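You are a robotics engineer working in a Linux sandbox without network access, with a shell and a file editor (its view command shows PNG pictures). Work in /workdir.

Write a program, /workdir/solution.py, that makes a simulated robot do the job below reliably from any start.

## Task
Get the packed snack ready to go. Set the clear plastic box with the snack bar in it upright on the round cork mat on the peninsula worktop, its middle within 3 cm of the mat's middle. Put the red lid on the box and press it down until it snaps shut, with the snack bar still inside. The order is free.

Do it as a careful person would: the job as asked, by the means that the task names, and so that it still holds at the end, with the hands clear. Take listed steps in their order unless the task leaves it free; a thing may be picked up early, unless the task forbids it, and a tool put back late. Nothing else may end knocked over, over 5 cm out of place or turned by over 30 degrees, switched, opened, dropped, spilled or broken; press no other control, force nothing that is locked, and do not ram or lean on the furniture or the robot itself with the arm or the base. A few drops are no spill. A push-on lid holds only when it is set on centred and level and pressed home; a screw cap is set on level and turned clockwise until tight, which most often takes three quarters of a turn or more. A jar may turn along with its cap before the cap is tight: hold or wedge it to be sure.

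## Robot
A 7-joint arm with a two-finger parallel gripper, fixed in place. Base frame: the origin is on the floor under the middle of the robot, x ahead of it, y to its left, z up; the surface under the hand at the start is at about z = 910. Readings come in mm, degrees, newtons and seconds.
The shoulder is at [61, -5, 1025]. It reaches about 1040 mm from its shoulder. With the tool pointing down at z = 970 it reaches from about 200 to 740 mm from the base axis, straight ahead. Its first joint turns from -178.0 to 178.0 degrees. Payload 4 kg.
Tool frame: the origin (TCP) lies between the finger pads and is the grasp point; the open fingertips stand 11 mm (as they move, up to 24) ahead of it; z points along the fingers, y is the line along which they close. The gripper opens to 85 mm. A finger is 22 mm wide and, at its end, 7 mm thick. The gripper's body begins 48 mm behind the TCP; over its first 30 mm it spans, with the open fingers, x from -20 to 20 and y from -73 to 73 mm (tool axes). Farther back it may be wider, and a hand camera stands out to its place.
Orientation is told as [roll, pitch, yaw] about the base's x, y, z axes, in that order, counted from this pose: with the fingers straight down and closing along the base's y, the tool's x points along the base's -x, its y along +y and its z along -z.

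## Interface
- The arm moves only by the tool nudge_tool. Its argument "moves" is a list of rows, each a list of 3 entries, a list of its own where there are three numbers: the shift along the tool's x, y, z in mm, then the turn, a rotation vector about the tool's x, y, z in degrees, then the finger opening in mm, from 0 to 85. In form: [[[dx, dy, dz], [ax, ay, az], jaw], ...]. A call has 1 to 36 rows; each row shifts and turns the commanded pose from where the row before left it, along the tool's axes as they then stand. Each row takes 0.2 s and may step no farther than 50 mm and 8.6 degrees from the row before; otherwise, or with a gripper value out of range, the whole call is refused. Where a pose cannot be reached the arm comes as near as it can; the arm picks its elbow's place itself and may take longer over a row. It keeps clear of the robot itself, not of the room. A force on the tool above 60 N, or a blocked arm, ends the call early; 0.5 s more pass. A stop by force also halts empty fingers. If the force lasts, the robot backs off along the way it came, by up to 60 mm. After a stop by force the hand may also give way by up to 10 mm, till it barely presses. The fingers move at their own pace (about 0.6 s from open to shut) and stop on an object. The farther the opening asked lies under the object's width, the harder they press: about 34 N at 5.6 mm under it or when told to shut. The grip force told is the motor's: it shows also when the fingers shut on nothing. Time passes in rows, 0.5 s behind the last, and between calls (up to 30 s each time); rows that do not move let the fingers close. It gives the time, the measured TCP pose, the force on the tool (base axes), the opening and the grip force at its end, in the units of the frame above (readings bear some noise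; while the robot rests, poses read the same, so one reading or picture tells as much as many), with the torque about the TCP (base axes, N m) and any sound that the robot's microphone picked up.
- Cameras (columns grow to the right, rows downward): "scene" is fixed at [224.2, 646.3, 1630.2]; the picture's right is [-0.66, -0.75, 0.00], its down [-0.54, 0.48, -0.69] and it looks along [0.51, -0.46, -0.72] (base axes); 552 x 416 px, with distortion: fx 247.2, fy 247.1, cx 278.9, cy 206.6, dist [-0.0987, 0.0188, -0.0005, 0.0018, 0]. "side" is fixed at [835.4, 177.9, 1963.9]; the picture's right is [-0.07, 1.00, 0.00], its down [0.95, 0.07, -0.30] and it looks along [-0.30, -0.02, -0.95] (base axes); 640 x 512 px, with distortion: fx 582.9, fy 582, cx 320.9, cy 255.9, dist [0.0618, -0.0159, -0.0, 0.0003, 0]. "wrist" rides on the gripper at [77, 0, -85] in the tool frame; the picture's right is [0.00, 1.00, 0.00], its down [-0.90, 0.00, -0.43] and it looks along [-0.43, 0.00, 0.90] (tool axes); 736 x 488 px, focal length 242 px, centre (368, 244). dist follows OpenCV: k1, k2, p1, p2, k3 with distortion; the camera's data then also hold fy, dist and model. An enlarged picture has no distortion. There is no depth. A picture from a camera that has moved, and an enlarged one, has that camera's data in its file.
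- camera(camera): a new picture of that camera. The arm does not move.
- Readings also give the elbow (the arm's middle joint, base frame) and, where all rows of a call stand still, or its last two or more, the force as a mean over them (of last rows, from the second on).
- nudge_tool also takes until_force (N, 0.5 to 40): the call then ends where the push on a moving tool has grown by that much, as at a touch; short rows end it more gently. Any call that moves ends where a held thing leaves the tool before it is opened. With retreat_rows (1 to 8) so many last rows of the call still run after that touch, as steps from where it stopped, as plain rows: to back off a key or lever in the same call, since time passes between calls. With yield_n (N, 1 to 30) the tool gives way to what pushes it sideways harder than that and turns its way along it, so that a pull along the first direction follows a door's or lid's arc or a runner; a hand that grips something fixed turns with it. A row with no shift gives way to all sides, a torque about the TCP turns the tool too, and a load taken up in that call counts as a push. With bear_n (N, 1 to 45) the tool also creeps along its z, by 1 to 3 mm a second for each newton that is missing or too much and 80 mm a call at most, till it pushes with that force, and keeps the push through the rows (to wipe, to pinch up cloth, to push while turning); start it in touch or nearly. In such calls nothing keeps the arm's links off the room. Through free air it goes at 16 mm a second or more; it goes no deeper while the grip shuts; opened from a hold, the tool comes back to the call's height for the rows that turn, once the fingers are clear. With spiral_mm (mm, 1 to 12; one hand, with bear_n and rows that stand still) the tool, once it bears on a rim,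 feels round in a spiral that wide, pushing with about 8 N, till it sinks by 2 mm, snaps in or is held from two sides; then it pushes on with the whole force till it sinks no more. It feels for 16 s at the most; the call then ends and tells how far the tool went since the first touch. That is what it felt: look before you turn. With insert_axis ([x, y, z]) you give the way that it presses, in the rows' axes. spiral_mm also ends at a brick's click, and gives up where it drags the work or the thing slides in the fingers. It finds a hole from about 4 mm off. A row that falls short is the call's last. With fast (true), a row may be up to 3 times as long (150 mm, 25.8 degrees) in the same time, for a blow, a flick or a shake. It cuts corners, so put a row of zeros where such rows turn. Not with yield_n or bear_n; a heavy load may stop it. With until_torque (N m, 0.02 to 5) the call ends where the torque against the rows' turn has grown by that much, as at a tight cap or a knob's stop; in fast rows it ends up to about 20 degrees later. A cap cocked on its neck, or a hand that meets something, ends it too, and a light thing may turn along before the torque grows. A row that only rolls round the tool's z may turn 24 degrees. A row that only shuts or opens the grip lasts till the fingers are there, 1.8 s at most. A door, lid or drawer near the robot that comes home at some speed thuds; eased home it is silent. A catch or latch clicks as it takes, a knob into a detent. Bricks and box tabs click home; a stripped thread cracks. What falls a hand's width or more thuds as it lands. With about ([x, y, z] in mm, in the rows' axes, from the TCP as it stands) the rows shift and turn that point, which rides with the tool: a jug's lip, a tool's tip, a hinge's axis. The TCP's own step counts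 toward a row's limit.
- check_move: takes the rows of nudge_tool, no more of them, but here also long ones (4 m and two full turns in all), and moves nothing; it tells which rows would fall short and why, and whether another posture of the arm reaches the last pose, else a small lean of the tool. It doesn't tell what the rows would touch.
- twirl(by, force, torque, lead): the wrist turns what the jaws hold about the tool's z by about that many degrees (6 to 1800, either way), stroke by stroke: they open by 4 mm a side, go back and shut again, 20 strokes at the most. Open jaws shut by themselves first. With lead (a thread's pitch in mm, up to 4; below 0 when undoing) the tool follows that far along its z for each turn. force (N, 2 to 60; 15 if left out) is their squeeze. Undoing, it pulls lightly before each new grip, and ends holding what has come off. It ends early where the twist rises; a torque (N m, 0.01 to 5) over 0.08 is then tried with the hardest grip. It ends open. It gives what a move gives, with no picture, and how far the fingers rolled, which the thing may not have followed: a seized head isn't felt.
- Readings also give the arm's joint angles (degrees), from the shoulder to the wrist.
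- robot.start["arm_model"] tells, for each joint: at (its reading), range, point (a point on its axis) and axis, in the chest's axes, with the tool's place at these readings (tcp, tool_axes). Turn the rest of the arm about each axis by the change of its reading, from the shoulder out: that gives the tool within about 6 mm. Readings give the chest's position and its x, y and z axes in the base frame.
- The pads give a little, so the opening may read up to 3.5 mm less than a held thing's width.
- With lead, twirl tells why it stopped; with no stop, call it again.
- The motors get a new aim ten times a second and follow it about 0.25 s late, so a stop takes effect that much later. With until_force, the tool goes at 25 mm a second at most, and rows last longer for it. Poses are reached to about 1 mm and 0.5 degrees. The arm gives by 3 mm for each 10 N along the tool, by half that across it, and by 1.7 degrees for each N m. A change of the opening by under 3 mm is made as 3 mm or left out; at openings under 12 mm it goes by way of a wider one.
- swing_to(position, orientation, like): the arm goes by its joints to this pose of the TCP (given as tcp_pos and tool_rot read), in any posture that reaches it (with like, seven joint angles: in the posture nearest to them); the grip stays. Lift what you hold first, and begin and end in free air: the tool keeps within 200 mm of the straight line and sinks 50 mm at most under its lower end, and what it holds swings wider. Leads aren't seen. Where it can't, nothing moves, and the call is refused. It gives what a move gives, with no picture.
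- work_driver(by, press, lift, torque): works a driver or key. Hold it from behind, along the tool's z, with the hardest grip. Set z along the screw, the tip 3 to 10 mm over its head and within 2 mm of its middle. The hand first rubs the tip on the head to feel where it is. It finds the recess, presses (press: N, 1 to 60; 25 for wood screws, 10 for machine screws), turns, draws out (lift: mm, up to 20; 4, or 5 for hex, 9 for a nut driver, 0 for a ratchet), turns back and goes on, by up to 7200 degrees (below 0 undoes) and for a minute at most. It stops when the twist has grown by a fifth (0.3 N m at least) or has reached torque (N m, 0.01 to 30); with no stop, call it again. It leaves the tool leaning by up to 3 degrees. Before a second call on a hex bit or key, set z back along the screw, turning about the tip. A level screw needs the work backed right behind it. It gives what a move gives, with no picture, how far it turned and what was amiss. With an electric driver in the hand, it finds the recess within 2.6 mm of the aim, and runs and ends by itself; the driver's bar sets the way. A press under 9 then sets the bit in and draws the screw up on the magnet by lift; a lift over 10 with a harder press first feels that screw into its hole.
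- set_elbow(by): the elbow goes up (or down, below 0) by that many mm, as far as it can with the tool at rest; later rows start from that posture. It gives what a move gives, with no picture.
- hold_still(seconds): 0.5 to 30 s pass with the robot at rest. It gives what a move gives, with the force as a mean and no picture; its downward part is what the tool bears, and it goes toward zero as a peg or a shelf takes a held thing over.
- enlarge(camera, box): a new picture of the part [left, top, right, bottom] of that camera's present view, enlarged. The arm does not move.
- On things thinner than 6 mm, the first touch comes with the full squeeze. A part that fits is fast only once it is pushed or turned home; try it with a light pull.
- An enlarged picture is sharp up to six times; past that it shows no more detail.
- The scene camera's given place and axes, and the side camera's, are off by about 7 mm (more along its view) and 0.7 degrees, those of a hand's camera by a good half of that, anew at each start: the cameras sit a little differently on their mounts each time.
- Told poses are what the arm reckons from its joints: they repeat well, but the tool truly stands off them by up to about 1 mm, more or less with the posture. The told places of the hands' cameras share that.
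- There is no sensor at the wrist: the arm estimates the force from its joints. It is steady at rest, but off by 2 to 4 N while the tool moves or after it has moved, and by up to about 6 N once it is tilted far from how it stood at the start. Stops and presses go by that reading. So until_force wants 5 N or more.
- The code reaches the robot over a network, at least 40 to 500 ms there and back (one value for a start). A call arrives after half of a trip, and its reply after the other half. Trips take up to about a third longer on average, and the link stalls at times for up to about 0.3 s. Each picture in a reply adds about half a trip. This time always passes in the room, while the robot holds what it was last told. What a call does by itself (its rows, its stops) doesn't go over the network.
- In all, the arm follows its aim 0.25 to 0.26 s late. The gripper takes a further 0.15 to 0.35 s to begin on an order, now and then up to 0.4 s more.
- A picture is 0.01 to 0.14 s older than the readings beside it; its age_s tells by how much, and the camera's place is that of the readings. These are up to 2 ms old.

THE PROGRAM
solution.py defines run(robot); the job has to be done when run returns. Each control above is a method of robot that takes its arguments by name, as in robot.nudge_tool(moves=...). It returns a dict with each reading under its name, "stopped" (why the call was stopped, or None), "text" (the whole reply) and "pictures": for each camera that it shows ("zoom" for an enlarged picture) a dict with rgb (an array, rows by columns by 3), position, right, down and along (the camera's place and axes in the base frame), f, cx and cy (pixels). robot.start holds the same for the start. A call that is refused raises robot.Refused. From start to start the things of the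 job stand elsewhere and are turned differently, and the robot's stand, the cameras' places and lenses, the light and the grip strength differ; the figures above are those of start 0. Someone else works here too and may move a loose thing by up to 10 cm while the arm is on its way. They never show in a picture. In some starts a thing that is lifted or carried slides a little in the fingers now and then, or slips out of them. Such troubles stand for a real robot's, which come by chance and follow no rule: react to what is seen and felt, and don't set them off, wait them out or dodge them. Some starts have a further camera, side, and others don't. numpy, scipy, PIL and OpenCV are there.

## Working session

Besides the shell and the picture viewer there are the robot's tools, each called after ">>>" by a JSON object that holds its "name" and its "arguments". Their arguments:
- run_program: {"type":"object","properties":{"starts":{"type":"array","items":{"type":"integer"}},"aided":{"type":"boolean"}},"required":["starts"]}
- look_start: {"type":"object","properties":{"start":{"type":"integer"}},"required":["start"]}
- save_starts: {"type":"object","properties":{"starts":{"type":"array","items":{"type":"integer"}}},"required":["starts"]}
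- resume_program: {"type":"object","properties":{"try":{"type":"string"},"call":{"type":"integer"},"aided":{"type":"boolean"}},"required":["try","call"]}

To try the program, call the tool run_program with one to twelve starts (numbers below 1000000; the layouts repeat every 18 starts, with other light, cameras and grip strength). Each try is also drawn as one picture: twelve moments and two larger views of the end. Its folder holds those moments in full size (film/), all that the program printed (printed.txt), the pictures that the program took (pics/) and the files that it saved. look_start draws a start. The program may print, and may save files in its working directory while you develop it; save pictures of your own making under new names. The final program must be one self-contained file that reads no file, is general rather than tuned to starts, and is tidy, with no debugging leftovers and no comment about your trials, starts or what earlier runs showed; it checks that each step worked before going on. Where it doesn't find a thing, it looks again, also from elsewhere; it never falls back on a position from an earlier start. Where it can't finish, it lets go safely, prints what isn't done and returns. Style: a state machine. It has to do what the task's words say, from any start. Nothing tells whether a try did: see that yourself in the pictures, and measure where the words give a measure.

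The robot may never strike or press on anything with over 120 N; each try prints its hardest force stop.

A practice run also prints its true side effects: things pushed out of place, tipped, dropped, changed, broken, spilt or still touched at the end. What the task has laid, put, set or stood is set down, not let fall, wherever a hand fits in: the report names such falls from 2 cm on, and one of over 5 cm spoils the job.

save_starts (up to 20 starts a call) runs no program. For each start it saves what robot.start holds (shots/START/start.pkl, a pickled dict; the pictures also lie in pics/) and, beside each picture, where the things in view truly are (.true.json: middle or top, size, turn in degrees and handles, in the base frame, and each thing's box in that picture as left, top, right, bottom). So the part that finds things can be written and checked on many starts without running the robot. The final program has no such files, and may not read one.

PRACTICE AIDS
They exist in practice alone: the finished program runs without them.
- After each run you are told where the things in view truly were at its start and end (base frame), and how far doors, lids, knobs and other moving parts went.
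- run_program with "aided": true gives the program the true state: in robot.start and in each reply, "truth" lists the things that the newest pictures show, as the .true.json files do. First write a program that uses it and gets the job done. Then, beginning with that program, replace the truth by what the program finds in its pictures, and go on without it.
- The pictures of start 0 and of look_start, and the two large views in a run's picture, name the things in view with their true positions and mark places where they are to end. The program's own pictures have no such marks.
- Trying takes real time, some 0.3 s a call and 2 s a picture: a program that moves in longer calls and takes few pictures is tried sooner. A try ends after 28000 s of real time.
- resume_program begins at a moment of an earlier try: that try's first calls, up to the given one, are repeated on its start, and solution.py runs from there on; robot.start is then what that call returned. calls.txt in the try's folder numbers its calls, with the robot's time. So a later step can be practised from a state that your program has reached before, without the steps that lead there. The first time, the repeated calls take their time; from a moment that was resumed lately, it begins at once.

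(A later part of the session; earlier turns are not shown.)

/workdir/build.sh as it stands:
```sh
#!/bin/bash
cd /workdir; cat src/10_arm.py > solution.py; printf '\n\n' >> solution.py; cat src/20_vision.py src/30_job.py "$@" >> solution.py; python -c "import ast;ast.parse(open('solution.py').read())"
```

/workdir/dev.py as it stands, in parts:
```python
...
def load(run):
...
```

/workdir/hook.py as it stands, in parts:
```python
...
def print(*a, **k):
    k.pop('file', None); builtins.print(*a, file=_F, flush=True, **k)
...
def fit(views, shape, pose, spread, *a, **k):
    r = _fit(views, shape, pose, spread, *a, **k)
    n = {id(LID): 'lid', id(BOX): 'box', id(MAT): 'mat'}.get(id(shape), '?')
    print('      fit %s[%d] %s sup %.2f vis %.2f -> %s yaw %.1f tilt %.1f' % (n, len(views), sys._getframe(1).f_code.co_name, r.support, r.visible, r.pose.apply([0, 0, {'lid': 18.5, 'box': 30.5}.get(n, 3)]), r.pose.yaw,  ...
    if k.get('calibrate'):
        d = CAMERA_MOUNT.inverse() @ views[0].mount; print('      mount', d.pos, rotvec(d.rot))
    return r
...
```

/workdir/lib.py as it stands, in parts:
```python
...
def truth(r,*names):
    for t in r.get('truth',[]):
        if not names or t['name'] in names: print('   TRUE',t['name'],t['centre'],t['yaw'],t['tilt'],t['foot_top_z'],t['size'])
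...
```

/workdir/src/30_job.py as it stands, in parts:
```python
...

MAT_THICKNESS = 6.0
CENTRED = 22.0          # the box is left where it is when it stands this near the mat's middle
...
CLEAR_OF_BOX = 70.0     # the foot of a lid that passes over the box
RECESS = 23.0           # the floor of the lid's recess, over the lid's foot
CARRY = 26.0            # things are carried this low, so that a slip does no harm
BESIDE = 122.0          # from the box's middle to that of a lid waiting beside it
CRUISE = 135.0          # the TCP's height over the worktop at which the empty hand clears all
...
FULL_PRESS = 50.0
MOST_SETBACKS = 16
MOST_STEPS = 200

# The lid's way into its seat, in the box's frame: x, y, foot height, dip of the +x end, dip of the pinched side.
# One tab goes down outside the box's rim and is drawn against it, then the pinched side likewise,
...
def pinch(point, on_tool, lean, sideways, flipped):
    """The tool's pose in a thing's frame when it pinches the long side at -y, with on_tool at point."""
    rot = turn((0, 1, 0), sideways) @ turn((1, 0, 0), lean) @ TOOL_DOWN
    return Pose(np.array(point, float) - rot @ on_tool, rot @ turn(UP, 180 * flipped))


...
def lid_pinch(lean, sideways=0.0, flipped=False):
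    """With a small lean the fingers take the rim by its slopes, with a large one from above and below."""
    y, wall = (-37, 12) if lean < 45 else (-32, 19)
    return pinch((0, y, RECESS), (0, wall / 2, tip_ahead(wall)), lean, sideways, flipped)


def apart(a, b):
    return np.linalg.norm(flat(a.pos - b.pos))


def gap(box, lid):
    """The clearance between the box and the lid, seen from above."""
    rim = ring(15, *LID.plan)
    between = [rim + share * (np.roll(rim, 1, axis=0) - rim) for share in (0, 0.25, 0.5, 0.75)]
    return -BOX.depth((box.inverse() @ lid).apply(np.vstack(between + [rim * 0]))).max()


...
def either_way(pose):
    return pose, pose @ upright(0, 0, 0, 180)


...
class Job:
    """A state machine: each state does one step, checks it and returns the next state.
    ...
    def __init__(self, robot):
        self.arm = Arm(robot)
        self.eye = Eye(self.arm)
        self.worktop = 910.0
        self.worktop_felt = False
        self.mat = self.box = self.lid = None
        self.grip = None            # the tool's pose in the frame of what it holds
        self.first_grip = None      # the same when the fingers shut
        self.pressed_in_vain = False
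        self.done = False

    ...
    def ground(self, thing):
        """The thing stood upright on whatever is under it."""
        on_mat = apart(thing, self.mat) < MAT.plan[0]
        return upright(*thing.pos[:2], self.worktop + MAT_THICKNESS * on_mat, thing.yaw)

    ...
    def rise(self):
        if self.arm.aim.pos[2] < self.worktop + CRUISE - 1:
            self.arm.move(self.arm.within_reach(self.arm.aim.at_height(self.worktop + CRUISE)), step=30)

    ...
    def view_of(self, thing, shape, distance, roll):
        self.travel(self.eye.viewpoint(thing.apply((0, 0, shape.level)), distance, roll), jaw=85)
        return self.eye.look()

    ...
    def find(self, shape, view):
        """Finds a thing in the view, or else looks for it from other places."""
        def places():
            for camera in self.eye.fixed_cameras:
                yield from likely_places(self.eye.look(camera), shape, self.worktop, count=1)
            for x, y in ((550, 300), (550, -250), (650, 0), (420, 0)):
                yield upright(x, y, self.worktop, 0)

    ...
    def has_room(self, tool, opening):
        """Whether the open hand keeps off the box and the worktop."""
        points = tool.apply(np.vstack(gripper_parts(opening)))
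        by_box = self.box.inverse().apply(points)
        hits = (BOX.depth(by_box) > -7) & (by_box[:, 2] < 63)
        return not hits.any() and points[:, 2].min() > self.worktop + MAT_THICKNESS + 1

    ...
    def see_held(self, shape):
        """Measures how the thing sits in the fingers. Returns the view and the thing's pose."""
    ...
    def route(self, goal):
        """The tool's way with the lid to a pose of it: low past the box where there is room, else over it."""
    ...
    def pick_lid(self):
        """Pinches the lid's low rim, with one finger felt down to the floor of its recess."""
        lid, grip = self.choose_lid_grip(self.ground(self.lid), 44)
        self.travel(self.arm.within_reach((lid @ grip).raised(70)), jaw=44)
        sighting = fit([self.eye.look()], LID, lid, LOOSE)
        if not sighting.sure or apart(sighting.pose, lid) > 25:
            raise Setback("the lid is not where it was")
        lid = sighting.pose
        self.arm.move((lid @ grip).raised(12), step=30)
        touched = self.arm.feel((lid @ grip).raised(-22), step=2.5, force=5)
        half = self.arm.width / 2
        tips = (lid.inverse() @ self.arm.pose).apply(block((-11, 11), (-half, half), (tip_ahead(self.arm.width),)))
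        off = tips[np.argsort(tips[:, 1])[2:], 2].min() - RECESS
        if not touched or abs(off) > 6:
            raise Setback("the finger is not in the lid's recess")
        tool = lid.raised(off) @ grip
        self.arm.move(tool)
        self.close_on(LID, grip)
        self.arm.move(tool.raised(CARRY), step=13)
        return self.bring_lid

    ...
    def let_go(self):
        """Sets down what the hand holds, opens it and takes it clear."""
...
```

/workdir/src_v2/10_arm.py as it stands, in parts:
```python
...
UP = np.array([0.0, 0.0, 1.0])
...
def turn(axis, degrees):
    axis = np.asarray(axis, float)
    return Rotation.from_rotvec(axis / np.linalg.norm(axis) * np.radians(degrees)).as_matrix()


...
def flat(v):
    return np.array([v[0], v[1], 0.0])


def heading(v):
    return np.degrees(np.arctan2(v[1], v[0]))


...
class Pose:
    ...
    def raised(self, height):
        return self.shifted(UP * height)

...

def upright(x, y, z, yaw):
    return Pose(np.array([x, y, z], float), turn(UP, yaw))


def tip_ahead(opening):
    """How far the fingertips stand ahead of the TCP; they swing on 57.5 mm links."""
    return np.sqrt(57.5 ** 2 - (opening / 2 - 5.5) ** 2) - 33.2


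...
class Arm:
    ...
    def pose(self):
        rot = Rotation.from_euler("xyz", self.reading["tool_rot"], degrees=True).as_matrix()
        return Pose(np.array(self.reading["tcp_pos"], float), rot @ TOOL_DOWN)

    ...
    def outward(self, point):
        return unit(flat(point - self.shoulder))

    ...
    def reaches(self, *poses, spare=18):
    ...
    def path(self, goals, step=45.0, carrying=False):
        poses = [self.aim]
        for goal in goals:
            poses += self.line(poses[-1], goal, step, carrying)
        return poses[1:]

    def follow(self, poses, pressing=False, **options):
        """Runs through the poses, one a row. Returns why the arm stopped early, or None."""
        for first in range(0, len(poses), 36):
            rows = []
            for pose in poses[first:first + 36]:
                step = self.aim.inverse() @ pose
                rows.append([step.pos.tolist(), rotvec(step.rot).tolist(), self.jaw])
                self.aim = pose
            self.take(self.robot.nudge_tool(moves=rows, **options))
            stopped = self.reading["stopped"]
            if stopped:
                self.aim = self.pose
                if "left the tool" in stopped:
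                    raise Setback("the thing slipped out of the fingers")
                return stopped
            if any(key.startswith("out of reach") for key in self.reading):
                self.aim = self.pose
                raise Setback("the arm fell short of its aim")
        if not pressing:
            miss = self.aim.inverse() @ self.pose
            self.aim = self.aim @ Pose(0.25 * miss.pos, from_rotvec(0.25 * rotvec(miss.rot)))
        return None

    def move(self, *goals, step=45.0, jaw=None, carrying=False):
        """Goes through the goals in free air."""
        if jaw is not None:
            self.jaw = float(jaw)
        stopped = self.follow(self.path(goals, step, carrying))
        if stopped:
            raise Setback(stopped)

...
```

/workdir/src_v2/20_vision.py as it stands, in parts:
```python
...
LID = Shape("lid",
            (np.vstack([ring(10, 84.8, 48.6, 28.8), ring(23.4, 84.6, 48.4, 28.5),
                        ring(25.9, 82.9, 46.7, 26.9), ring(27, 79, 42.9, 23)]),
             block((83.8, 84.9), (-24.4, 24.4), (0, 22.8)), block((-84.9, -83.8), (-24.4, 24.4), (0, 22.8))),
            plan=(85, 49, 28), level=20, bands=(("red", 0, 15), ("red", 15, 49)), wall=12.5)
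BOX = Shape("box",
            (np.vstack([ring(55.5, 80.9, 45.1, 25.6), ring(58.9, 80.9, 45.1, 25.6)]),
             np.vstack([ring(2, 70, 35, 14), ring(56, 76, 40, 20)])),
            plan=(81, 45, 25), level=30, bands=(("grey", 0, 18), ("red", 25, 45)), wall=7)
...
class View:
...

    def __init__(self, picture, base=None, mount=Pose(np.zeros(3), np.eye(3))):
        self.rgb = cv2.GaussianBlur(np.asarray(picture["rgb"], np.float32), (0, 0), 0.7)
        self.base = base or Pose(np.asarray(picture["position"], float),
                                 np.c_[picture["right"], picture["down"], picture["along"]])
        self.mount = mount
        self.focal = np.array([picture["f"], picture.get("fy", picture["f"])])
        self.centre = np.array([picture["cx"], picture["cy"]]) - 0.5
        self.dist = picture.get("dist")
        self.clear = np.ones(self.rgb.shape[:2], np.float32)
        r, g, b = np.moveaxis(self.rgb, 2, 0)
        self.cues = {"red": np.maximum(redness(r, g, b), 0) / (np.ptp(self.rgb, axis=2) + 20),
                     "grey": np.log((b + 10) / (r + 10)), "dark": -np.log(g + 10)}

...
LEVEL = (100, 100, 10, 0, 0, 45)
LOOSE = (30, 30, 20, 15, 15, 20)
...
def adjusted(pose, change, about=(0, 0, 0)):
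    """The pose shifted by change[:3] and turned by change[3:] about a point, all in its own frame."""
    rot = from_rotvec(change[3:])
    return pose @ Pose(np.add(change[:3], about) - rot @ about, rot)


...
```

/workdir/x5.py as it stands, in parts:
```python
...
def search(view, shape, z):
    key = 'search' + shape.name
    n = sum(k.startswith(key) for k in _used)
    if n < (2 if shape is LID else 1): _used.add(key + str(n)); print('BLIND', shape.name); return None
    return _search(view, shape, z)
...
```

```bash
cd /workdir && cat > t2.py <<'E'
import sys,re,collections,glob
for d in sorted(glob.glob(f'runs/{sys.argv[1]}_start*')):
    L=[l.strip() for l in open(d+'/log.txt') if l.startswith('T ')]
    print(d,len(L),''.join('x' if 'LOST' in l else '?' if 'setback' in l else '.' for l in L))
    for key in ('lean','dz','jaw'):
        c=collections.defaultdict(list)
        for l in L:
            m=re.search(key+r' (\S+)',l)
            if m: c[float(m.group(1))].append('LOST' in l)
        print('  ',key,{k:'%d/%d'%(sum(v),len(v)) for k,v in sorted(c.items())})
    print('  ',collections.Counter(l.split('LOST')[1] for l in L if 'LOST' in l))
E
python t2.py 025; grep '^T ' runs/025_start47/log.txt | sort -k3,3n -k5,5n | cut -c3-140
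```

```text
runs/025_start41 60 x.x...xx.xx.x.......x...x....x...x.xx.x..xxxxx....x......x..
   lean {10.0: '10/20', 18.0: '3/20', 26.0: '8/20'}
   dz {-2.0: '6/15', -1.0: '6/15', 0.0: '6/15', 1.0: '3/15'}
   jaw {0.0: '14/36', 10.5: '7/24'}
   Counter({' lift': 13, ' carry': 7, ' down': 1})
runs/025_start47 60 xxx.x.x....x....xxxx..x.x.....xx..xxx....x.x......xxx.....x.
   lean {10.0: '7/20', 18.0: '10/20', 26.0: '6/20'}
   dz {-2.0: '6/15', -1.0: '3/15', 0.0: '8/15', 1.0: '6/15'}
   jaw {0.0: '16/36', 10.5: '7/24'}
   Counter({' carry': 12, ' lift': 11})
lean 10 dz -2.0 jaw 0.0 off -0.6 w 12.0 F 24.2 | 0.99 [ 6.1  0.  -0.1] w12.0 | 0.99 [ 6.1  0.  -0.1] w12.0
lean 10 dz -2.0 jaw 0.0 off -0.7 w 12.0 F 23.8 | 0.99 [ 7.4 -0.1 -0.1] w12.0 LOST carry
lean 10 dz -2.0 jaw 0.0 off -1.1 w 12.0 F 23.7 LOST lift
lean 10 dz -2.0 jaw 10.5 off -0.5 w 12.0 F 18.6 | 0.99 [ 8.5 -0.3 -0.2] w12.0 | 0.99 [ 8.5 -0.2 -0.2] w12.0
lean 10 dz -2.0 jaw 10.5 off -0.7 w 12.0 F 18.3 LOST lift
lean 10 dz -1.0 jaw 0.0 off -0.8 w 12.0 F 23.9 | 0.99 [ 5.1 -0.2 -0.1] w12.0 | 0.99 [ 5.2 -0.2 -0.1] w12.0
lean 10 dz -1.0 jaw 0.0 off -0.8 w 12.0 F 24.2 | 0.99 [ 6.8  0.  -0.2] w12.0 | 0.99 [ 6.9  0.  -0.2] w12.0
lean 10 dz -1.0 jaw 0.0 off -0.9 w 12.0 F 23.7 | 0.99 [ 6.9 -0.   0. ] w12.0 | 0.99 [ 6.9 -0.1  0. ] w12.0
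lean 10 dz -1.0 jaw 10.5 off -0.3 w 12.0 F 18.6 | 0.99 [ 6.2 -0.   0. ] w12.0 | 0.99 [ 6.1 -0.   0.1] w12.0
lean 10 dz -1.0 jaw 10.5 off -0.9 w 12.0 F 18.3 | 0.99 [ 6.1 -0.4  0. ] w12.0 | 0.99 [ 6.1 -0.4  0. ] w12.0
lean 10 dz 0.0 jaw 0.0 off -0.6 w 12.4 F 23.1 LOST lift
lean 10 dz 0.0 jaw 0.0 off -0.7 w 12.4 F 23.1 | 0.99 [ 2.5  0.  -0. ] w12.4 | 0.99 [2.5 0.  0. ] w12.4
lean 10 dz 0.0 jaw 0.0 off -0.8 w 12.4 F 23.6 LOST lift
lean 10 dz 0.0 jaw 10.5 off -0.8 w 12.4 F 17.8 | 0.99 [2.4 0.1 0.2] w12.4 LOST carry
lean 10 dz 0.0 jaw 10.5 off -0.9 w 12.4 F 19.2 | 0.99 [3.4 0.2 0.1] w12.4 | 0.99 [3.4 0.2 0.1] w12.4
lean 10 dz 1.0 jaw 0.0 off -0.9 w 12.0 F 23.6 | 0.99 [ 2.  -0.2  0.1] w12.0 | 0.99 [ 2.1 -0.2  0.1] w12.0
lean 10 dz 1.0 jaw 0.0 off -0.9 w 12.4 F 23.8 | 0.99 [ 1.3 -0.1  0. ] w12.4 | 0.99 [ 1.3 -0.1  0.1] w12.4
lean 10 dz 1.0 jaw 0.0 off -1.1 w 12.4 F 24.3 | 0.99 [2.  0.2 0.3] w12.4 LOST carry
lean 10 dz 1.0 jaw 10.5 off -0.8 w 12.4 F 17.7 | 0.99 [ 1.1 -0.1 -0.1] w12.4 | 0.99 [ 1.1 -0.1 -0.1] w12.4
lean 10 dz 1.0 jaw 10.5 off -1.1 w 12.4 F 17.5 | 0.99 [ 1.3 -0.2  0.1] w12.4 | 0.99 [ 3.2 -0.3  0. ] w12.0
lean 18 dz -2.0 jaw 0.0 off -0.7 w 12.9 F 24.0 | 0.99 [5.6 0.1 0.4] w12.9 | 0.99 [5.6 0.1 0.4] w12.9
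lean 18 dz -2.0 jaw 0.0 off -0.9 w 12.9 F 23.3 | 0.99 [ 5.  -0.1  0.1] w12.9 LOST carry
lean 18 dz -2.0 jaw 0.0 off -0.9 w 12.9 F 23.8 | 0.99 [5.4 0.3 0.5] w12.9 LOST carry
lean 18 dz -2.0 jaw 10.5 off -1.1 w 12.9 F 16.8 LOST lift
lean 18 dz -2.0 jaw 10.5 off -1.1 w 12.9 F 17.8 | 0.99 [ 5.  -0.3  0. ] w12.9 | 0.99 [ 5.  -0.3  0.1] w12.9
lean 18 dz -1.0 jaw 0.0 off -0.7 w 13.1 F 23.8 LOST lift
lean 18 dz -1.0 jaw 0.0 off -1.0 w 12.9 F 24.1 | 0.99 [5.  0.1 0.1] w12.9 | 0.99 [5.1 0.1 0.1] w12.9
lean 18 dz -1.0 jaw 0.0 off -1.1 w 12.9 F 23.9 | 0.99 [ 5.3 -0.   0. ] w12.9 | 0.99 [ 5.3 -0.   0.1] w12.9
lean 18 dz -1.0 jaw 10.5 off -0.8 w 13.1 F 16.9 | 0.99 [3.1 0.  0.2] w13.1 | 0.99 [ 3.1 -0.   0.2] w13.1
lean 18 dz -1.0 jaw 10.5 off -1.0 w 12.9 F 18.1 | 0.99 [4.7 0.1 0.2] w12.9 | 0.99 [4.7 0.1 0.2] w12.9
lean 18 dz 0.0 jaw 0.0 off -0.7 w 12.9 F 24.3 | 0.99 [ 3.8 -0.2  0. ] w12.9 | 0.99 [ 3.8 -0.2  0.1] w12.9
lean 18 dz 0.0 jaw 0.0 off -0.9 w 13.1 F 23.9 | 1.00 [ 1.4 -0.   0.3] w13.1 | 0.99 [ 5.2 -0.   0.2] w12.9
lean 18 dz 0.0 jaw 0.0 off -1.0 w 13.1 F 23.8 LOST lift
lean 18 dz 0.0 jaw 10.5 off -1.0 w 13.1 F 17.1 | 1.00 [1.4 0.  0.2] w13.1 LOST carry
lean 18 dz 0.0 jaw 10.5 off -1.1 w 13.6 F 16.7 LOST lift
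lean 18 dz 1.0 jaw 0.0 off -0.9 w 12.9 F 24.0 | 0.99 [ 1.3 -0.   0.2] w12.9 | 0.99 [ 1.3 -0.   0.2] w12.9
lean 18 dz 1.0 jaw 0.0 off -1.0 w 13.1 F 24.0 | 1.00 [-0.3  0.4  0.1] w13.1 | 0.99 [-0.2  0.4  0.2] w13.1
lean 18 dz 1.0 jaw 0.0 off -1.2 w 12.9 F 22.9 | 1.00 [ 1.2 -0.3  0.1] w12.9 LOST carry
lean 18 dz 1.0 jaw 10.5 off -0.6 w 13.1 F 17.7 | 1.00 [1.2 0.  0.1] w13.1 LOST carry
lean 18 dz 1.0 jaw 10.5 off -1.2 w 12.9 F 17.6 LOST lift
lean 26 dz -2.0 jaw 0.0 off -1.3 w 13.6 F 23.2 | 1.00 [6.  0.2 0.3] w13.6 | 1.00 [6.1 0.3 0.4] w13.6
lean 26 dz -2.0 jaw 0.0 off -1.4 w 14.0 F 23.4 | 1.00 [5.5 0.3 0.3] w14.0 | 1.00 [5.5 0.3 0.3] w14.0
lean 26 dz -2.0 jaw 0.0 off -1.5 w 13.6 F 24.0 | 1.00 [6.2 0.2 0.3] w13.6 | 1.00 [6.2 0.2 0.3] w13.6
lean 26 dz -2.0 jaw 10.5 off -1.1 w 14.0 F 17.3 | 0.99 [6.6 0.  0.2] w13.6 | 0.99 [6.6 0.1 0.2] w13.6
lean 26 dz -2.0 jaw 10.5 off -1.6 w 13.6 F 17.4 | 0.99 [5.9 0.2 0.4] w13.6 | 0.99 [7.9 0.2 0.3] w13.6
lean 26 dz -1.0 jaw 0.0 off -0.7 w 14.0 F 23.7 | 0.99 [5.4 0.2 0.2] w13.6 LOST carry
lean 26 dz -1.0 jaw 0.0 off -1.2 w 14.0 F 24.2 | 1.00 [5.  0.1 0.4] w14.0 | 0.99 [6.7 0.1 0.3] w13.6
lean 26 dz -1.0 jaw 0.0 off -1.7 w 14.0 F 23.3 | 0.99 [4.5 0.3 0.2] w14.0 LOST carry
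lean 26 dz -1.0 jaw 10.5 off -1.1 w 14.0 F 17.8 | 0.99 [4.2 0.1 0.3] w14.0 | 1.00 [8.1 0.  0.2] w13.6
lean 26 dz -1.0 jaw 10.5 off -1.3 w 14.0 F 17.4 | 0.99 [4.3 0.1 0.3] w14.0 | 0.99 [4.5 0.1 0.3] w14.0
lean 26 dz 0.0 jaw 0.0 off -0.7 w 12.9 F 23.7 | 0.99 [11.1 -0.3  0.1] w12.9 | 0.99 [13.5 -0.1  0.1] w12.9
lean 26 dz 0.0 jaw 0.0 off -1.0 w 13.6 F 23.5 | 1.00 [ 5.3 -0.4 -0.1] w13.6 LOST carry
lean 26 dz 0.0 jaw 0.0 off -1.1 w 14.0 F 23.8 | 1.00 [ 2.7 -0.   0.2] w14.0 LOST carry
lean 26 dz 0.0 jaw 10.5 off -1.2 w 13.1 F 17.1 | 1.00 [ 5.1 -0.2  0. ] w13.1 | 0.99 [ 5.2 -0.2  0. ] w13.1
lean 26 dz 0.0 jaw 10.5 off -1.2 w 13.6 F 19.5 | 1.00 [ 2.7 -0.1  0.1] w13.6 | 1.00 [ 5.4 -0.1  0.1] w13.1
lean 26 dz 1.0 jaw 0.0 off -1.3 w 13.6 F 23.5 | 0.99 [ 2.6 -0.7 -0.2] w13.6 | 0.99 [ 5.6 -0.7 -0.2] w13.1
lean 26 dz 1.0 jaw 0.0 off -1.4 w 13.6 F 23.2 LOST lift
lean 26 dz 1.0 jaw 0.0 off -1.6 w 13.1 F 24.0 LOST lift
lean 26 dz 1.0 jaw 10.5 off -0.9 w 13.6 F 16.5 | 0.99 [ 2.2 -0.   0.1] w13.6 | 0.99 [2.2 0.  0.1] w13.6
lean 26 dz 1.0 jaw 10.5 off -1.7 w 13.6 F 16.2 | 1.00 [ 2.1 -0.1 -0.1] w13.6 | 0.99 [ 2.1 -0.1 -0. ] w13.6
```

```bash
cd /workdir && cat > x6.py <<'E'
# pick the lid again and again from places across the mat's edge
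_pl = Job.pick_lid
def pick_lid(self):
    import random
    rnd = random.Random(int(self.lid.pos[0])); held = False
    out0 = self.arm.outward(self.mat.pos)
    for trial in range(36):
        out = 'T'
        try:
            t = _job.arm.robot.truth.get('lid'); out += ' tilt %s' % (t and t[2])
            _pl(self); out += ' w %.1f' % self.arm.width
            _, lid = self.see_held(LID); out += ' held %.1f' % lid.tilt
            for _ in range(50):
                a = rnd.uniform(-100, 100) ; r = rnd.uniform(135, 215)
                p = self.mat.pos + turn(UP, a) @ (-out0 * r)
                place = upright(p[0], p[1], self.worktop + 6, heading(self.arm.outward(p)) - 90 + rnd.uniform(-25, 25))
                place = max(either_way(place), key=lambda q: q.rot[:, 0] @ lid.rot[:, 0])
                if gap(self.box, place) > 25 and self.arm.reaches(place @ self.grip) and p[0] > 400 and self.has_room(place @ self.grip, 44): break
            self.arm.move(*self.route(place.raised(CARRY - MAT_THICKNESS)), step=30, carrying=True)
            self.lid = place
        except Setback as e:
            out += ' LOST ' + str(e)
        print(out)
        with contextlib.suppress(Setback): self.let_go()
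        self.rise(); self.lid = self.find(LID, self.view_of(self.lid, LID, 220, 0))
    return None
Job.pick_lid = pick_lid
E
./build.sh hook.py x6.py
```

```text
(no output)
```

>>> {"name": "run_program", "arguments": {"starts": [40,45,33,39], "aided": true}}

```text
start 40: the program ran to its end; ended at 868 s after 514 calls; force stops 0; side effects: none; picture: runs/026_start40/film.png
truly, at the start (base frame, mm): food box middle [748.0, 310.0, 940.0], turned 90.0 degrees; round place mat middle [689.0, -42.0, 913.0], turned -20.0 degrees; lid middle [748.0, -310.0, 928.0], turned 90.0 degrees
truly, at the end (base frame, mm): food box middle [691.0, -33.0, 946.0], turned 88.0 degrees; round place mat middle [690.0, -42.0, 913.0], turned -20.0 degrees; lid middle [555.0, -115.0, 931.0], turned 81.0 degrees; snack bar middle [691.0, -34.0, 930.0], turned 88.0 degrees
NOT DONE

start 45: the program ran to its end; ended at 885 s after 514 calls; force stops 0; side effects: none; picture: runs/026_start45/film.png
truly, at the start (base frame, mm): food box middle [510.0, 505.0, 940.0], turned 90.0 degrees; round place mat middle [599.0, 154.0, 913.0], turned -81.0 degrees; lid middle [510.0, -115.0, 928.0], turned 90.0 degrees
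truly, at the end (base frame, mm): food box middle [597.0, 148.0, 946.0], turned 105.0 degrees; round place mat middle [600.0, 154.0, 913.0], turned -81.0 degrees; lid middle [470.0, 73.0, 931.0], turned 81.0 degrees; snack bar middle [606.0, 147.0, 930.0], turned 101.0 degrees
NOT DONE

start 33: the program ran to its end; ended at 880 s after 505 calls; force stops 0; side effects: none; picture: runs/026_start33/film.png
truly, at the start (base frame, mm): food box middle [613.0, 310.0, 940.0], turned 90.0 degrees; round place mat middle [755.0, -51.0, 913.0], turned 30.0 degrees; snack bar middle [613.0, 310.0, 924.0], turned 90.0 degrees
truly, at the end (base frame, mm): food box middle [757.0, -50.0, 946.0], turned 87.0 degrees; round place mat middle [756.0, -51.0, 913.0], turned 30.0 degrees; lid middle [554.0, -129.0, 931.0], turned 50.0 degrees; snack bar middle [757.0, -50.0, 930.0], turned 87.0 degrees
NOT DONE

start 39: the program ran to its end; ended at 1132 s after 525 calls; force stops 0; side effects: none; picture: runs/026_start39/film.png
truly, at the start (base frame, mm): food box middle [560.0, 465.0, 940.0], turned 90.0 degrees; round place mat middle [618.0, 133.0, 913.0], turned -174.0 degrees; snack bar middle [560.0, 465.0, 924.0], turned 90.0 degrees
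truly, at the end (base frame, mm): food box middle [620.0, 129.0, 946.0], turned 104.0 degrees; round place mat middle [619.0, 133.0, 913.0], turned -174.0 degrees; lid middle [424.0, 51.0, 928.0], turned 108.0 degrees; snack bar middle [620.0, 128.0, 930.0], turned 104.0 degrees
NOT DONE
```

```bash
cd /workdir && for s in 40 45 33 39; do echo $s; grep '^T ' runs/026_start$s/log.txt | sed -e 's/T tilt //' -e 's/ w / w/' -e 's/ held / h/' -e 's/the thing slipped out of the fingers/SLIP/' | sort -n | tr '\n' ';' ; echo; grep -c 'left the tool' runs/026_start$s/log.txt; done
```

```text
40
0 LOST SLIP;0 w12.4 h7.5;0 w12.8 h4.3 LOST SLIP;0 w12.8 h4.4;0 w12.8 h4.5;0 w12.8 h4.8;0 w12.8 h5.0;0 w12.8 h6.0 LOST SLIP;0 w12.8 h6.9;0 w13.2 h3.4;2 LOST SLIP;2 w12.0 h10.7;2 w12.0 h11.7;2 w12.0 h12.1;2 w12.4 h7.3;2 w12.8 h3.1 LOST SLIP;2 w12.8 h3.2;2 w12.8 h3.4;2 w12.8 h3.7;2 w12.8 h4.1;2 w12.8 h4.3;2 w12.8 h4.4;2 w12.8 h4.7;2 w12.8 h4.8;2 w12.8 h5.0;2 w12.8 h5.1;2 w12.8 h5.5;2 w13.2 h3.3;2 w13.2 h4.1;2 w13.2 h5.1;2 w3.2 LOST the lid is not in the fingers as it should be;7 LOST SLIP;7 w12.0 h16.7;7 w12.4 h15.2;8 w12.4 h14.6;8 w12.4 h14.9 LOST SLIP;
8
45
0 LOST SLIP;0 w12.0 h10.1;0 w12.5 h11.2;0 w12.5 h7.4;0 w12.5 h8.7;0 w12.8 h2.7;0 w12.8 h4.7;0 w13.2 h2.2 LOST SLIP;0 w13.2 h2.5;0 w13.2 h2.5;0 w13.2 h4.0 LOST SLIP;2 w12.0 h7.8;2 w12.0 h9.5;2 w12.0 h9.9;2 w12.5 h7.8;2 w12.8 h3.2;2 w12.8 h3.8;2 w12.8 h4.2 LOST SLIP;2 w12.8 h4.5;2 w12.8 h4.7;2 w12.8 h4.7;2 w12.8 h4.8;2 w12.8 h4.9;2 w12.8 h4.9;2 w12.8 h5.1;2 w12.8 h5.2;2 w12.8 h5.8 LOST SLIP;2 w13.2 h3.5 LOST SLIP;2 w13.2 h3.6;2 w13.2 h4.1;2 w13.2 h4.3;2 w13.2 h4.3;2 w13.2 h4.4;2 w13.2 h4.4 LOST SLIP;7 w12.8 h11.8 LOST SLIP;12 LOST the fingers missed the lid's wall;
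9
33
0 w12.4 h7.7;0 w12.4 h8.7;0 w12.7 h1.3;0 w12.7 h4.5;0 w13.2 h1.4;2 LOST SLIP;2 LOST SLIP;2 LOST SLIP;2 LOST SLIP;2 LOST SLIP;2 LOST SLIP;2 w10.8 h14.6 LOST SLIP;2 w11.9 h8.9;2 w12.4 h7.2 LOST SLIP;2 w12.7 h4.2;2 w12.7 h4.2 LOST SLIP;2 w12.7 h4.5;2 w12.7 h4.6;2 w12.7 h4.6;2 w12.7 h4.6;2 w12.7 h4.9;2 w12.7 h5.4;2 w12.7 h5.5;2 w12.7 h5.5;2 w12.7 h5.9;2 w12.7 h6.1 LOST SLIP;2 w13.2 h2.5;2 w13.2 h2.7;2 w13.2 h3.2;2 w13.2 h3.3;2 w13.2 h3.3 LOST SLIP;2 w13.2 h3.8;2 w13.2 h3.8;2 w13.2 h3.8;2 w13.2 h3.8 LOST SLIP;2 w13.2 h4.0;
12
39
0 w12.5 h7.3;0 w12.8 h3.9;0 w12.8 h4.1;0 w13.1 h2.7;0 w13.1 h2.7;0 w13.1 h3.4;0 w13.1 h3.4;0 w13.1 h4.5;2 w12.0 h8.2;2 w12.0 h8.6;2 w12.0 h9.7;2 w12.5 h4.5;2 w12.5 h6.5;2 w12.5 h7.3;2 w12.5 h7.6;2 w12.5 h7.9;2 w12.5 h9.2;2 w12.8 h3.7;2 w12.8 h5.0;2 w12.8 h5.3;2 w12.8 h5.3;2 w12.8 h5.4;2 w12.8 h5.4;2 w12.8 h6.3;2 w12.8 h6.4;2 w13.1 h3.6;2 w13.1 h3.7;2 w13.1 h3.8;2 w13.1 h4.1;2 w13.1 h4.2;2 w13.1 h4.3;2 w13.1 h4.7;2 w13.1 h4.8;2 w13.1 h5.6;7 w12.8 h12.1;15 LOST the fingers missed the lid's wall;
0
```

```bash
cd /workdir && python - <<'E'
p='src/30_job.py'; s=open(p).read()
old='''        lid = sighting.pose
        self.arm.move((lid @ grip).raised(12), step=30)
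'''
new='''        lid = sighting.pose if self.eye.calibrated else self.ground(sighting.pose)
        dip = np.degrees(lid.rot[2, 1])     # where the pinched side lies low, the outer finger must not
        grip = adjusted(ORIGIN, (0, 0, 0, -np.clip(dip - 4, 0, 11), 0, 0), about=RIM_FOOT) @ grip
        self.arm.move((lid @ grip).raised(12), step=30)
'''
assert old in s; s=s.replace(old,new)
old='''    y, wall = (-37, 12) if lean < 45 else (-32, 19)
    return pinch((0, y, RECESS), (0, wall / 2, tip_ahead(wall)), lean, sideways, flipped)
'''
new='''    inset, wall = (0, 12) if lean < 45 else (5, 19)
    return pinch(np.add(RIM_FOOT, (0, inset, 0)), (0, wall / 2, tip_ahead(wall)), lean, sideways, flipped)
'''
assert old in s; s=s.replace(old,new)
s=s.replace('''RECESS = 23.0           # the floor of the lid's recess, over the lid's foot
''','''RECESS = 23.0           # the floor of the lid's recess, over the lid's foot
RIM_FOOT = (0, -37, RECESS)     # where that floor meets the rim that is pinched
''')
s=s.replace("MOST_SETBACKS = 16\nMOST_STEPS = 200","MOST_SETBACKS = 24\nMOST_STEPS = 300")
open(p,'w').write(s)
p='src/10_arm.py'; s=open(p).read()
s=s.replace('''def upright(x, y, z, yaw):''','''ORIGIN = Pose(np.zeros(3), np.eye(3))


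def upright(x, y, z, yaw):''')
open(p,'w').write(s)
p='src/20_vision.py'; s=open(p).read()
s=s.replace("mount=Pose(np.zeros(3), np.eye(3))","mount=ORIGIN")
open(p,'w').write(s)
s=open('x6.py').read()
s=s.replace("a = rnd.uniform(-100, 100) ; r = rnd.uniform(135, 215)","a = rnd.uniform(-15, 15) ; r = rnd.uniform(138, 172)").replace("rnd.uniform(-25, 25))","rnd.uniform(-3, 3))").replace("range(36)","range(30)")
s+='''
_plan = Job.plan; _first = [1]
def plan(self):
    if _first:
        _first.pop(); Job.pick_lid = _pl; return self.clear_mat
    Job.pick_lid = pick_lid
    return _plan(self)
Job.plan = plan
'''
open('x6.py','w').write(s)
E
./build.sh hook.py x6.py
```

```text
(no output)
```

>>> {"name": "run_program", "arguments": {"starts": [39,35,34,43], "aided": true}}

```text
start 39: the program ran to its end; ended at 966 s after 459 calls; force stops 0; side effects: none; picture: runs/027_start39/film.png
truly, at the start (base frame, mm): food box middle [560.0, 465.0, 940.0], turned 90.0 degrees; round place mat middle [618.0, 133.0, 913.0], turned -174.0 degrees; snack bar middle [560.0, 465.0, 924.0], turned 90.0 degrees
truly, at the end (base frame, mm): food box middle [620.0, 129.0, 946.0], turned 105.0 degrees; round place mat middle [620.0, 134.0, 913.0], turned -174.0 degrees; lid middle [490.0, 81.0, 934.0], turned 104.0 degrees; snack bar middle [620.0, 128.0, 930.0], turned 104.0 degrees
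NOT DONE

start 35: the program ran to its end; ended at 724 s after 459 calls; force stops 0; side effects: none; picture: runs/027_start35/film.png
truly, at the start (base frame, mm): food box middle [504.0, 310.0, 940.0], turned 90.0 degrees; round place mat middle [629.0, -1.0, 913.0], turned -7.0 degrees; lid middle [504.0, -310.0, 928.0], turned 90.0 degrees
truly, at the end (base frame, mm): food box middle [625.0, -1.0, 946.0], turned 91.0 degrees; round place mat middle [630.0, -1.0, 913.0], turned -7.0 degrees; lid middle [468.0, -4.0, 934.0], turned 92.0 degrees; snack bar middle [625.0, -1.0, 930.0], turned 90.0 degrees
NOT DONE

start 34: the program ran to its end; ended at 859 s after 455 calls; force stops 0; side effects: none; picture: runs/027_start34/film.png
truly, at the start (base frame, mm): food box middle [510.0, 368.0, 940.0], turned 90.0 degrees; round place mat middle [689.0, 24.0, 913.0], turned 110.0 degrees; lid middle [510.0, -252.0, 928.0], turned 90.0 degrees
truly, at the end (base frame, mm): food box middle [686.0, 25.0, 946.0], turned 92.0 degrees; round place mat middle [692.0, 24.0, 913.0], turned 110.0 degrees; lid middle [552.0, -2.0, 934.0], turned 89.0 degrees; snack bar middle [686.0, 24.0, 930.0], turned 92.0 degrees
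NOT DONE

start 43: the program ran to its end; ended at 828 s after 458 calls; force stops 0; side effects: none; picture: runs/027_start43/film.png
truly, at the start (base frame, mm): food box middle [460.0, 369.0, 940.0], turned 90.0 degrees; round place mat middle [610.0, 30.0, 913.0], turned -168.0 degrees; snack bar middle [460.0, 369.0, 924.0], turned 90.0 degrees; apple middle [700.0, 409.0, 943.0], turned 90.0 degrees
truly, at the end (base frame, mm): food box middle [616.0, 35.0, 946.0], turned 95.0 degrees; round place mat middle [612.0, 31.0, 913.0], turned -168.0 degrees; lid middle [447.0, 10.0, 933.0], turned 91.0 degrees; snack bar middle [614.0, 36.0, 930.0], turned 98.0 degrees
NOT DONE
```

```bash
cd /workdir && for s in 39 35 34 43; do echo $s; grep '^T ' runs/027_start$s/log.txt | sed -e 's/T tilt //' -e 's/ w / w/' -e 's/ held / h/' -e 's/the thing slipped out of the fingers/SLIP/' | sort -n | tr '\n' ';' ; echo; grep -c 'left the tool' runs/027_start$s/log.txt; done; python rs.py 027 | cut -c1-80
```

```text
39
0 w12.0 h5.1;0 w12.5 h10.1;0 w12.5 h10.5;0 w12.5 h5.8;0 w12.5 h6.0;0 w12.5 h6.1;0 w12.5 h6.2;0 w12.5 h6.9;0 w12.5 h7.5;0 w12.5 h8.2;0 w12.8 h3.4;0 w12.8 h3.5;0 w12.8 h4.0;0 w13.1 h1.5;0 w13.1 h2.2;0 w13.1 h2.6;0 w13.1 h2.7;0 w13.1 h3.2;2 w12.8 h2.4;2 w12.8 h3.3;2 w12.8 h3.4;2 w12.8 h5.3;2 w12.8 h5.6;7 w12.8 h10.7;8 w12.0 h16.6;8 w12.5 h11.4;8 w12.8 h10.3;9 w12.0 h15.3;10 w12.0 h18.3;11 w12.5 h13.5;
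0
35
0 w12.4 h6.1;0 w12.4 h6.7;0 w12.4 h7.7;0 w12.4 h7.7;0 w12.4 h7.8;0 w12.4 h7.9;0 w12.4 h9.0;0 w12.8 h3.3;0 w12.8 h3.5;0 w12.8 h3.7;0 w12.8 h3.7;0 w12.8 h4.0;0 w12.8 h4.8;0 w13.3 h2.8;0 w13.3 h3.1;2 w13.3 h3.5;2 w13.3 h3.7;2 w13.3 h4.0;8 w12.1 h16.8;8 w12.1 h17.1;8 w12.4 h10.7;8 w12.4 h13.0;8 w12.4 h14.2;8 w12.8 h11.4;9 w12.1 h15.7;9 w12.4 h15.1;10 w12.1 h18.6;11 w12.1 h16.1;11 w12.1 h19.1;11 w12.4 h14.9;
0
34
0 LOST SLIP;0 w12.0 h8.9;0 w12.0 h9.2;0 w12.3 h6.8;0 w12.3 h7.3;0 w12.9 h3.1;0 w12.9 h3.8;0 w12.9 h3.9;0 w12.9 h4.0;0 w12.9 h4.1;0 w12.9 h4.3;0 w12.9 h4.4;0 w12.9 h4.4;0 w12.9 h4.5;0 w12.9 h5.3;0 w12.9 h5.6;0 w13.2 h3.4;0 w13.2 h3.5;2 w12.9 h4.3;2 w12.9 h4.4;2 w12.9 h4.5;2 w12.9 h5.3;2 w13.2 h3.8;2 w13.2 h4.4;7 w12.0 h15.2;7 w12.9 h10.7;8 w12.3 h13.4;10 w12.3 h14.0;10 w12.3 h16.5;11 w12.3 h15.1;
1
43
0 w12.0 h3.8;0 w12.0 h9.0;0 w12.0 h9.9;0 w12.5 h3.4;0 w12.5 h6.5;0 w12.5 h9.0;0 w12.7 h3.6;0 w12.7 h3.8;0 w12.7 h4.0;0 w12.7 h4.0;0 w13.2 h2.2;0 w13.2 h2.5;0 w13.2 h3.0;0 w13.2 h3.3;0 w13.2 h3.5;2 w12.7 h3.3;2 w12.7 h4.3;2 w12.7 h4.3;7 w12.5 h11.9;8 w12.0 h18.8;8 w12.5 h10.9;8 w12.5 h12.0;8 w12.7 h10.3;8 w12.7 h10.8;9 w11.6 h14.6;9 w12.0 h18.7;9 w12.5 h13.0;10 w12.0 h16.9;10 w12.5 h14.9;12 w12.0 h17.7;
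1
027_start34  S f CLEAR L aside g S B b m L [T t0 w 12.9 held 5.6] g L ~8° [T t0 
027_start35  S f CLEAR L aside g S B b m L [T t0 w 12.8 held 4.8] g L [T t8 w 12
027_start39  S f CLEAR L aside g S B b m L [T t0 w 12.0 held 5.1] g L [T t8 w 12
027_start43  S f CLEAR L aside g S B b <box 0.81> <box 0.78> m L [T t0 w 12.0 he
```

View /workdir/runs/024_start42/film.png

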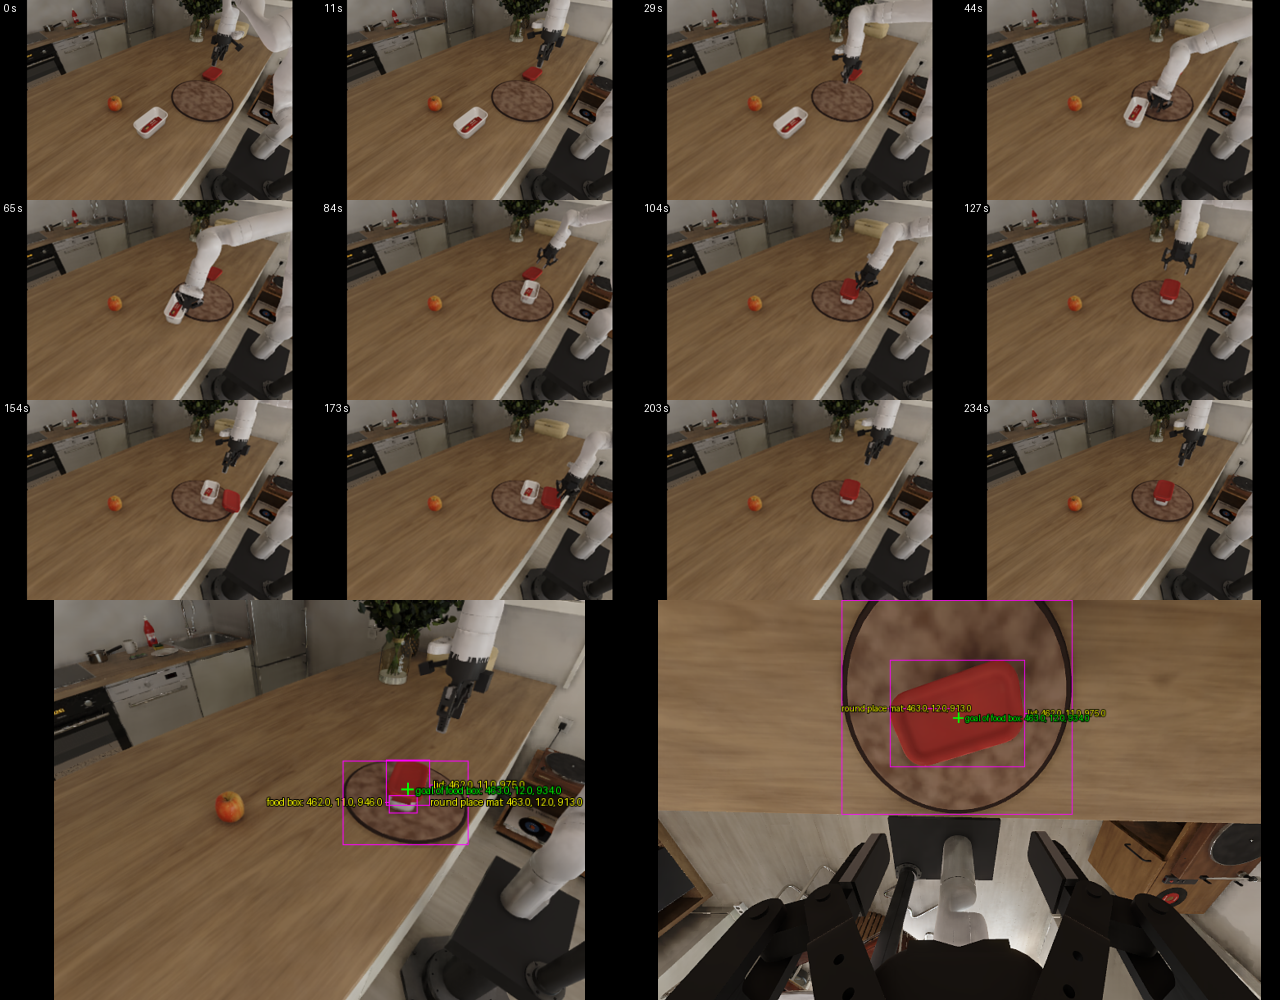

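```bash
cd /workdir && python - <<'E'
p='src/30_job.py'; s=open(p).read()
old='''        dip = np.degrees(lid.rot[2, 1])     # where the pinched side lies low, the outer finger must not
        grip = adjusted(ORIGIN, (0, 0, 0, -np.clip(dip - 4, 0, 11), 0, 0), about=RIM_FOOT) @ grip
'''
new='''        grip = eased(grip, lid)
'''
assert old in s; s=s.replace(old,new)
s=s.replace('''def apart(a, b):''','''def eased(grip, lid):
    """The pinch with less lean where the pinched side lies low, so that the outer finger stays off the worktop."""
    dip = np.degrees(lid.rot[2, 1])
    return adjusted(ORIGIN, (0, 0, 0, -np.clip(dip - 4, 0, 11), 0, 0), about=RIM_FOOT) @ grip


def apart(a, b):''')
old='''            for x, y in ((550, 300), (550, -250), (650, 0), (420, 0)):
'''
new='''            for x, y in itertools.product((450, 700), (0, 350, -350)):
'''
assert old in s; s=s.replace(old,new)
old=s[s.index('MAT_THICKNESS = 6.0'):s.index("# The lid's way into its seat")]
new='''WORKTOP = 910.0             # its height as told; the job feels for the true one
MAT_THICKNESS = 6.0
CENTRED = 22.0              # the box is left where it is when it stands this near the mat's middle
SEATED = 47.0               # the foot of a lid that lies in its seat is no higher over the box's foot
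CLEAR_OF_BOX = 70.0         # the foot of a lid that passes over the box
RECESS = 23.0               # the floor of the lid's recess, over the lid's foot
RIM_FOOT = (0, -37, RECESS)  # where that floor meets the rim that is pinched
CARRY = 26.0                # things are carried this low, so that a slip does no harm
BESIDE = 122.0              # from the box's middle to that of a lid waiting beside it
CRUISE = 135.0              # the TCP's height over the worktop at which the empty hand clears all
PAD_GIVE = 0.8              # how far a fingertip seems to sink into what it touches
LID_LEAN = 18.0             # the pads then meet both slopes of the lid's rim alike
FULL_PRESS = 50.0           # newtons
MOST_SETBACKS = 24
MOST_STEPS = 300

'''.replace("RIM_FOOT = (0, -37, RECESS)  #","RIM_FOOT = (0, -37, 23)     #")
s=s.replace(old,new).replace("self.worktop = 910.0","self.worktop = WORKTOP")
open(p,'w').write(s)
p='src/10_arm.py'; s=open(p).read()
s='''"""Sets the box with the snack bar on the cork mat and snaps the red lid shut on it.

The things are found and measured by fitting their outlines to the wrist camera's pictures; heights
are felt. Box and lid are both wider than the gripper opens, so each is pinched by a long side.

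    survey -> feel_worktop -> plan -> pick_box -> place_box -> measure_box
           -> pick_lid -> bring_lid -> seat_lid -> inspect_lid -> press_lid -> check_result

The other states put things right: clear_mat, lift_lid_off, put_lid_aside, centre_closed_box, let_go.
Lengths are in mm and angles in degrees; poses are in the base frame unless said otherwise.
"""
'''+s
open(p,'w').write(s)
E
./build.sh; python - <<'E'
import ast,re,collections
src=open('/workdir/solution.py').read(); t=ast.parse(src)
names=collections.Counter()
for n in ast.walk(t):
    if isinstance(n,ast.Name) and isinstance(n.ctx,ast.Load): names[n.id]+=1
    if isinstance(n,ast.Attribute) and isinstance(n.ctx,ast.Load): names[n.attr]+=1
for n in ast.walk(t):
    if isinstance(n,(ast.FunctionDef,ast.ClassDef)) and not names[n.name] and not n.name.startswith('__'): print('unused def',n.name)
    if isinstance(n,ast.Attribute) and isinstance(n.ctx,ast.Store) and not names[n.attr]: print('unused attr',n.attr)
    if isinstance(n,ast.FunctionDef):
        loc={m.id for m in ast.walk(n) if isinstance(m,ast.Name) and isinstance(m.ctx,ast.Store)}|{a.arg for a in n.args.args}
        used={m.id for m in ast.walk(n) if isinstance(m,ast.Name) and isinstance(m.ctx,ast.Load)}
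        for x in loc-used-{'_','self'}: print('unused local',n.name,x)
for n in t.body:
    if isinstance(n,ast.Assign):
        for x in n.targets:
            if not names[x.id]: print('unused const',x.id)
    if isinstance(n,(ast.Import,ast.ImportFrom)):
        for a in n.names:
            if not names[a.asname or a.name]: print('unused import',a.name)
print([ (i+1,len(l)) for i,l in enumerate(src.splitlines()) if len(l)>120], len(src.splitlines()))
E
grep -n 'calibrated\|mount' solution.py | head -40
```

```text
[(937, 122)] 1087
353:    def __init__(self, picture, base=None, mount=ORIGIN):
357:        self.mount = mount
367:        camera = camera or self.base @ self.mount
484:    With calibrate, the views' common camera mount is fitted too, and left in them."""
487:    mounts = [view.mount for view in views]
493:            ((view.project(placed.apply(points), view.base @ adjusted(mount, state[6:])) - edges) * normals).sum(axis=1)
494:            for view, mount, (points, normals, edges) in zip(views, mounts, matches)])
507:        for view, mount in zip(views, mounts):
508:            view.mount = adjusted(mount, state[6:])
575:    """The cameras. It learns how the wrist camera sits on its mount."""
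579:        self.mount = CAMERA_MOUNT
580:        self.calibrated = False
587:        view = View(picture, self.arm.pose, self.mount)
588:        view.hide([view.base.apply(part) for part in gripper_parts(self.arm.width)], 4 if self.calibrated else 9)
592:        """Fits the mount to views of one thing from several sides. Returns the thing's pose."""
596:        self.mount, self.calibrated = views[0].mount, True
970:        lid = sighting.pose if self.eye.calibrated else self.ground(sighting.pose)
```

```bash
cd /workdir && cat > t3.py <<'E'
exec(open('dev.py').read())
import re,os
for d in sorted(glob.glob('runs/02[2457]_start*')):
    L=open(d+'/log.txt').read().splitlines()
    try: V=load(os.path.basename(d))
    except Exception as e: print(d,'skip'); continue
    g=None
    for i,l in enumerate(L):
        m=re.search(r'fit box\[1\] search .*-> \[(.*)\] yaw (\S+)',l)
        if m: p=[float(x) for x in m.group(1).split()]; g=upright(p[0],p[1],910,float(m.group(2)))
        if 'fit box[1] pick_box' in l:
            n=int(re.search(r'#(\d+) camera',L[i-1]).group(1)); v=V[n]
            a=fit([v],BOX,g,LEVEL); b=fit([v],BOX,g,LOOSE)
            print(d[5:],'%.2f %.2f d %.1f tilt %.1f'%(a.support,b.support,np.linalg.norm(flat(a.pose.pos-b.pose.pos)),b.pose.tilt),end=' ; '); break
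E
python t3.py
```

```text
bash:  6236 Killed                     python t3.py
```

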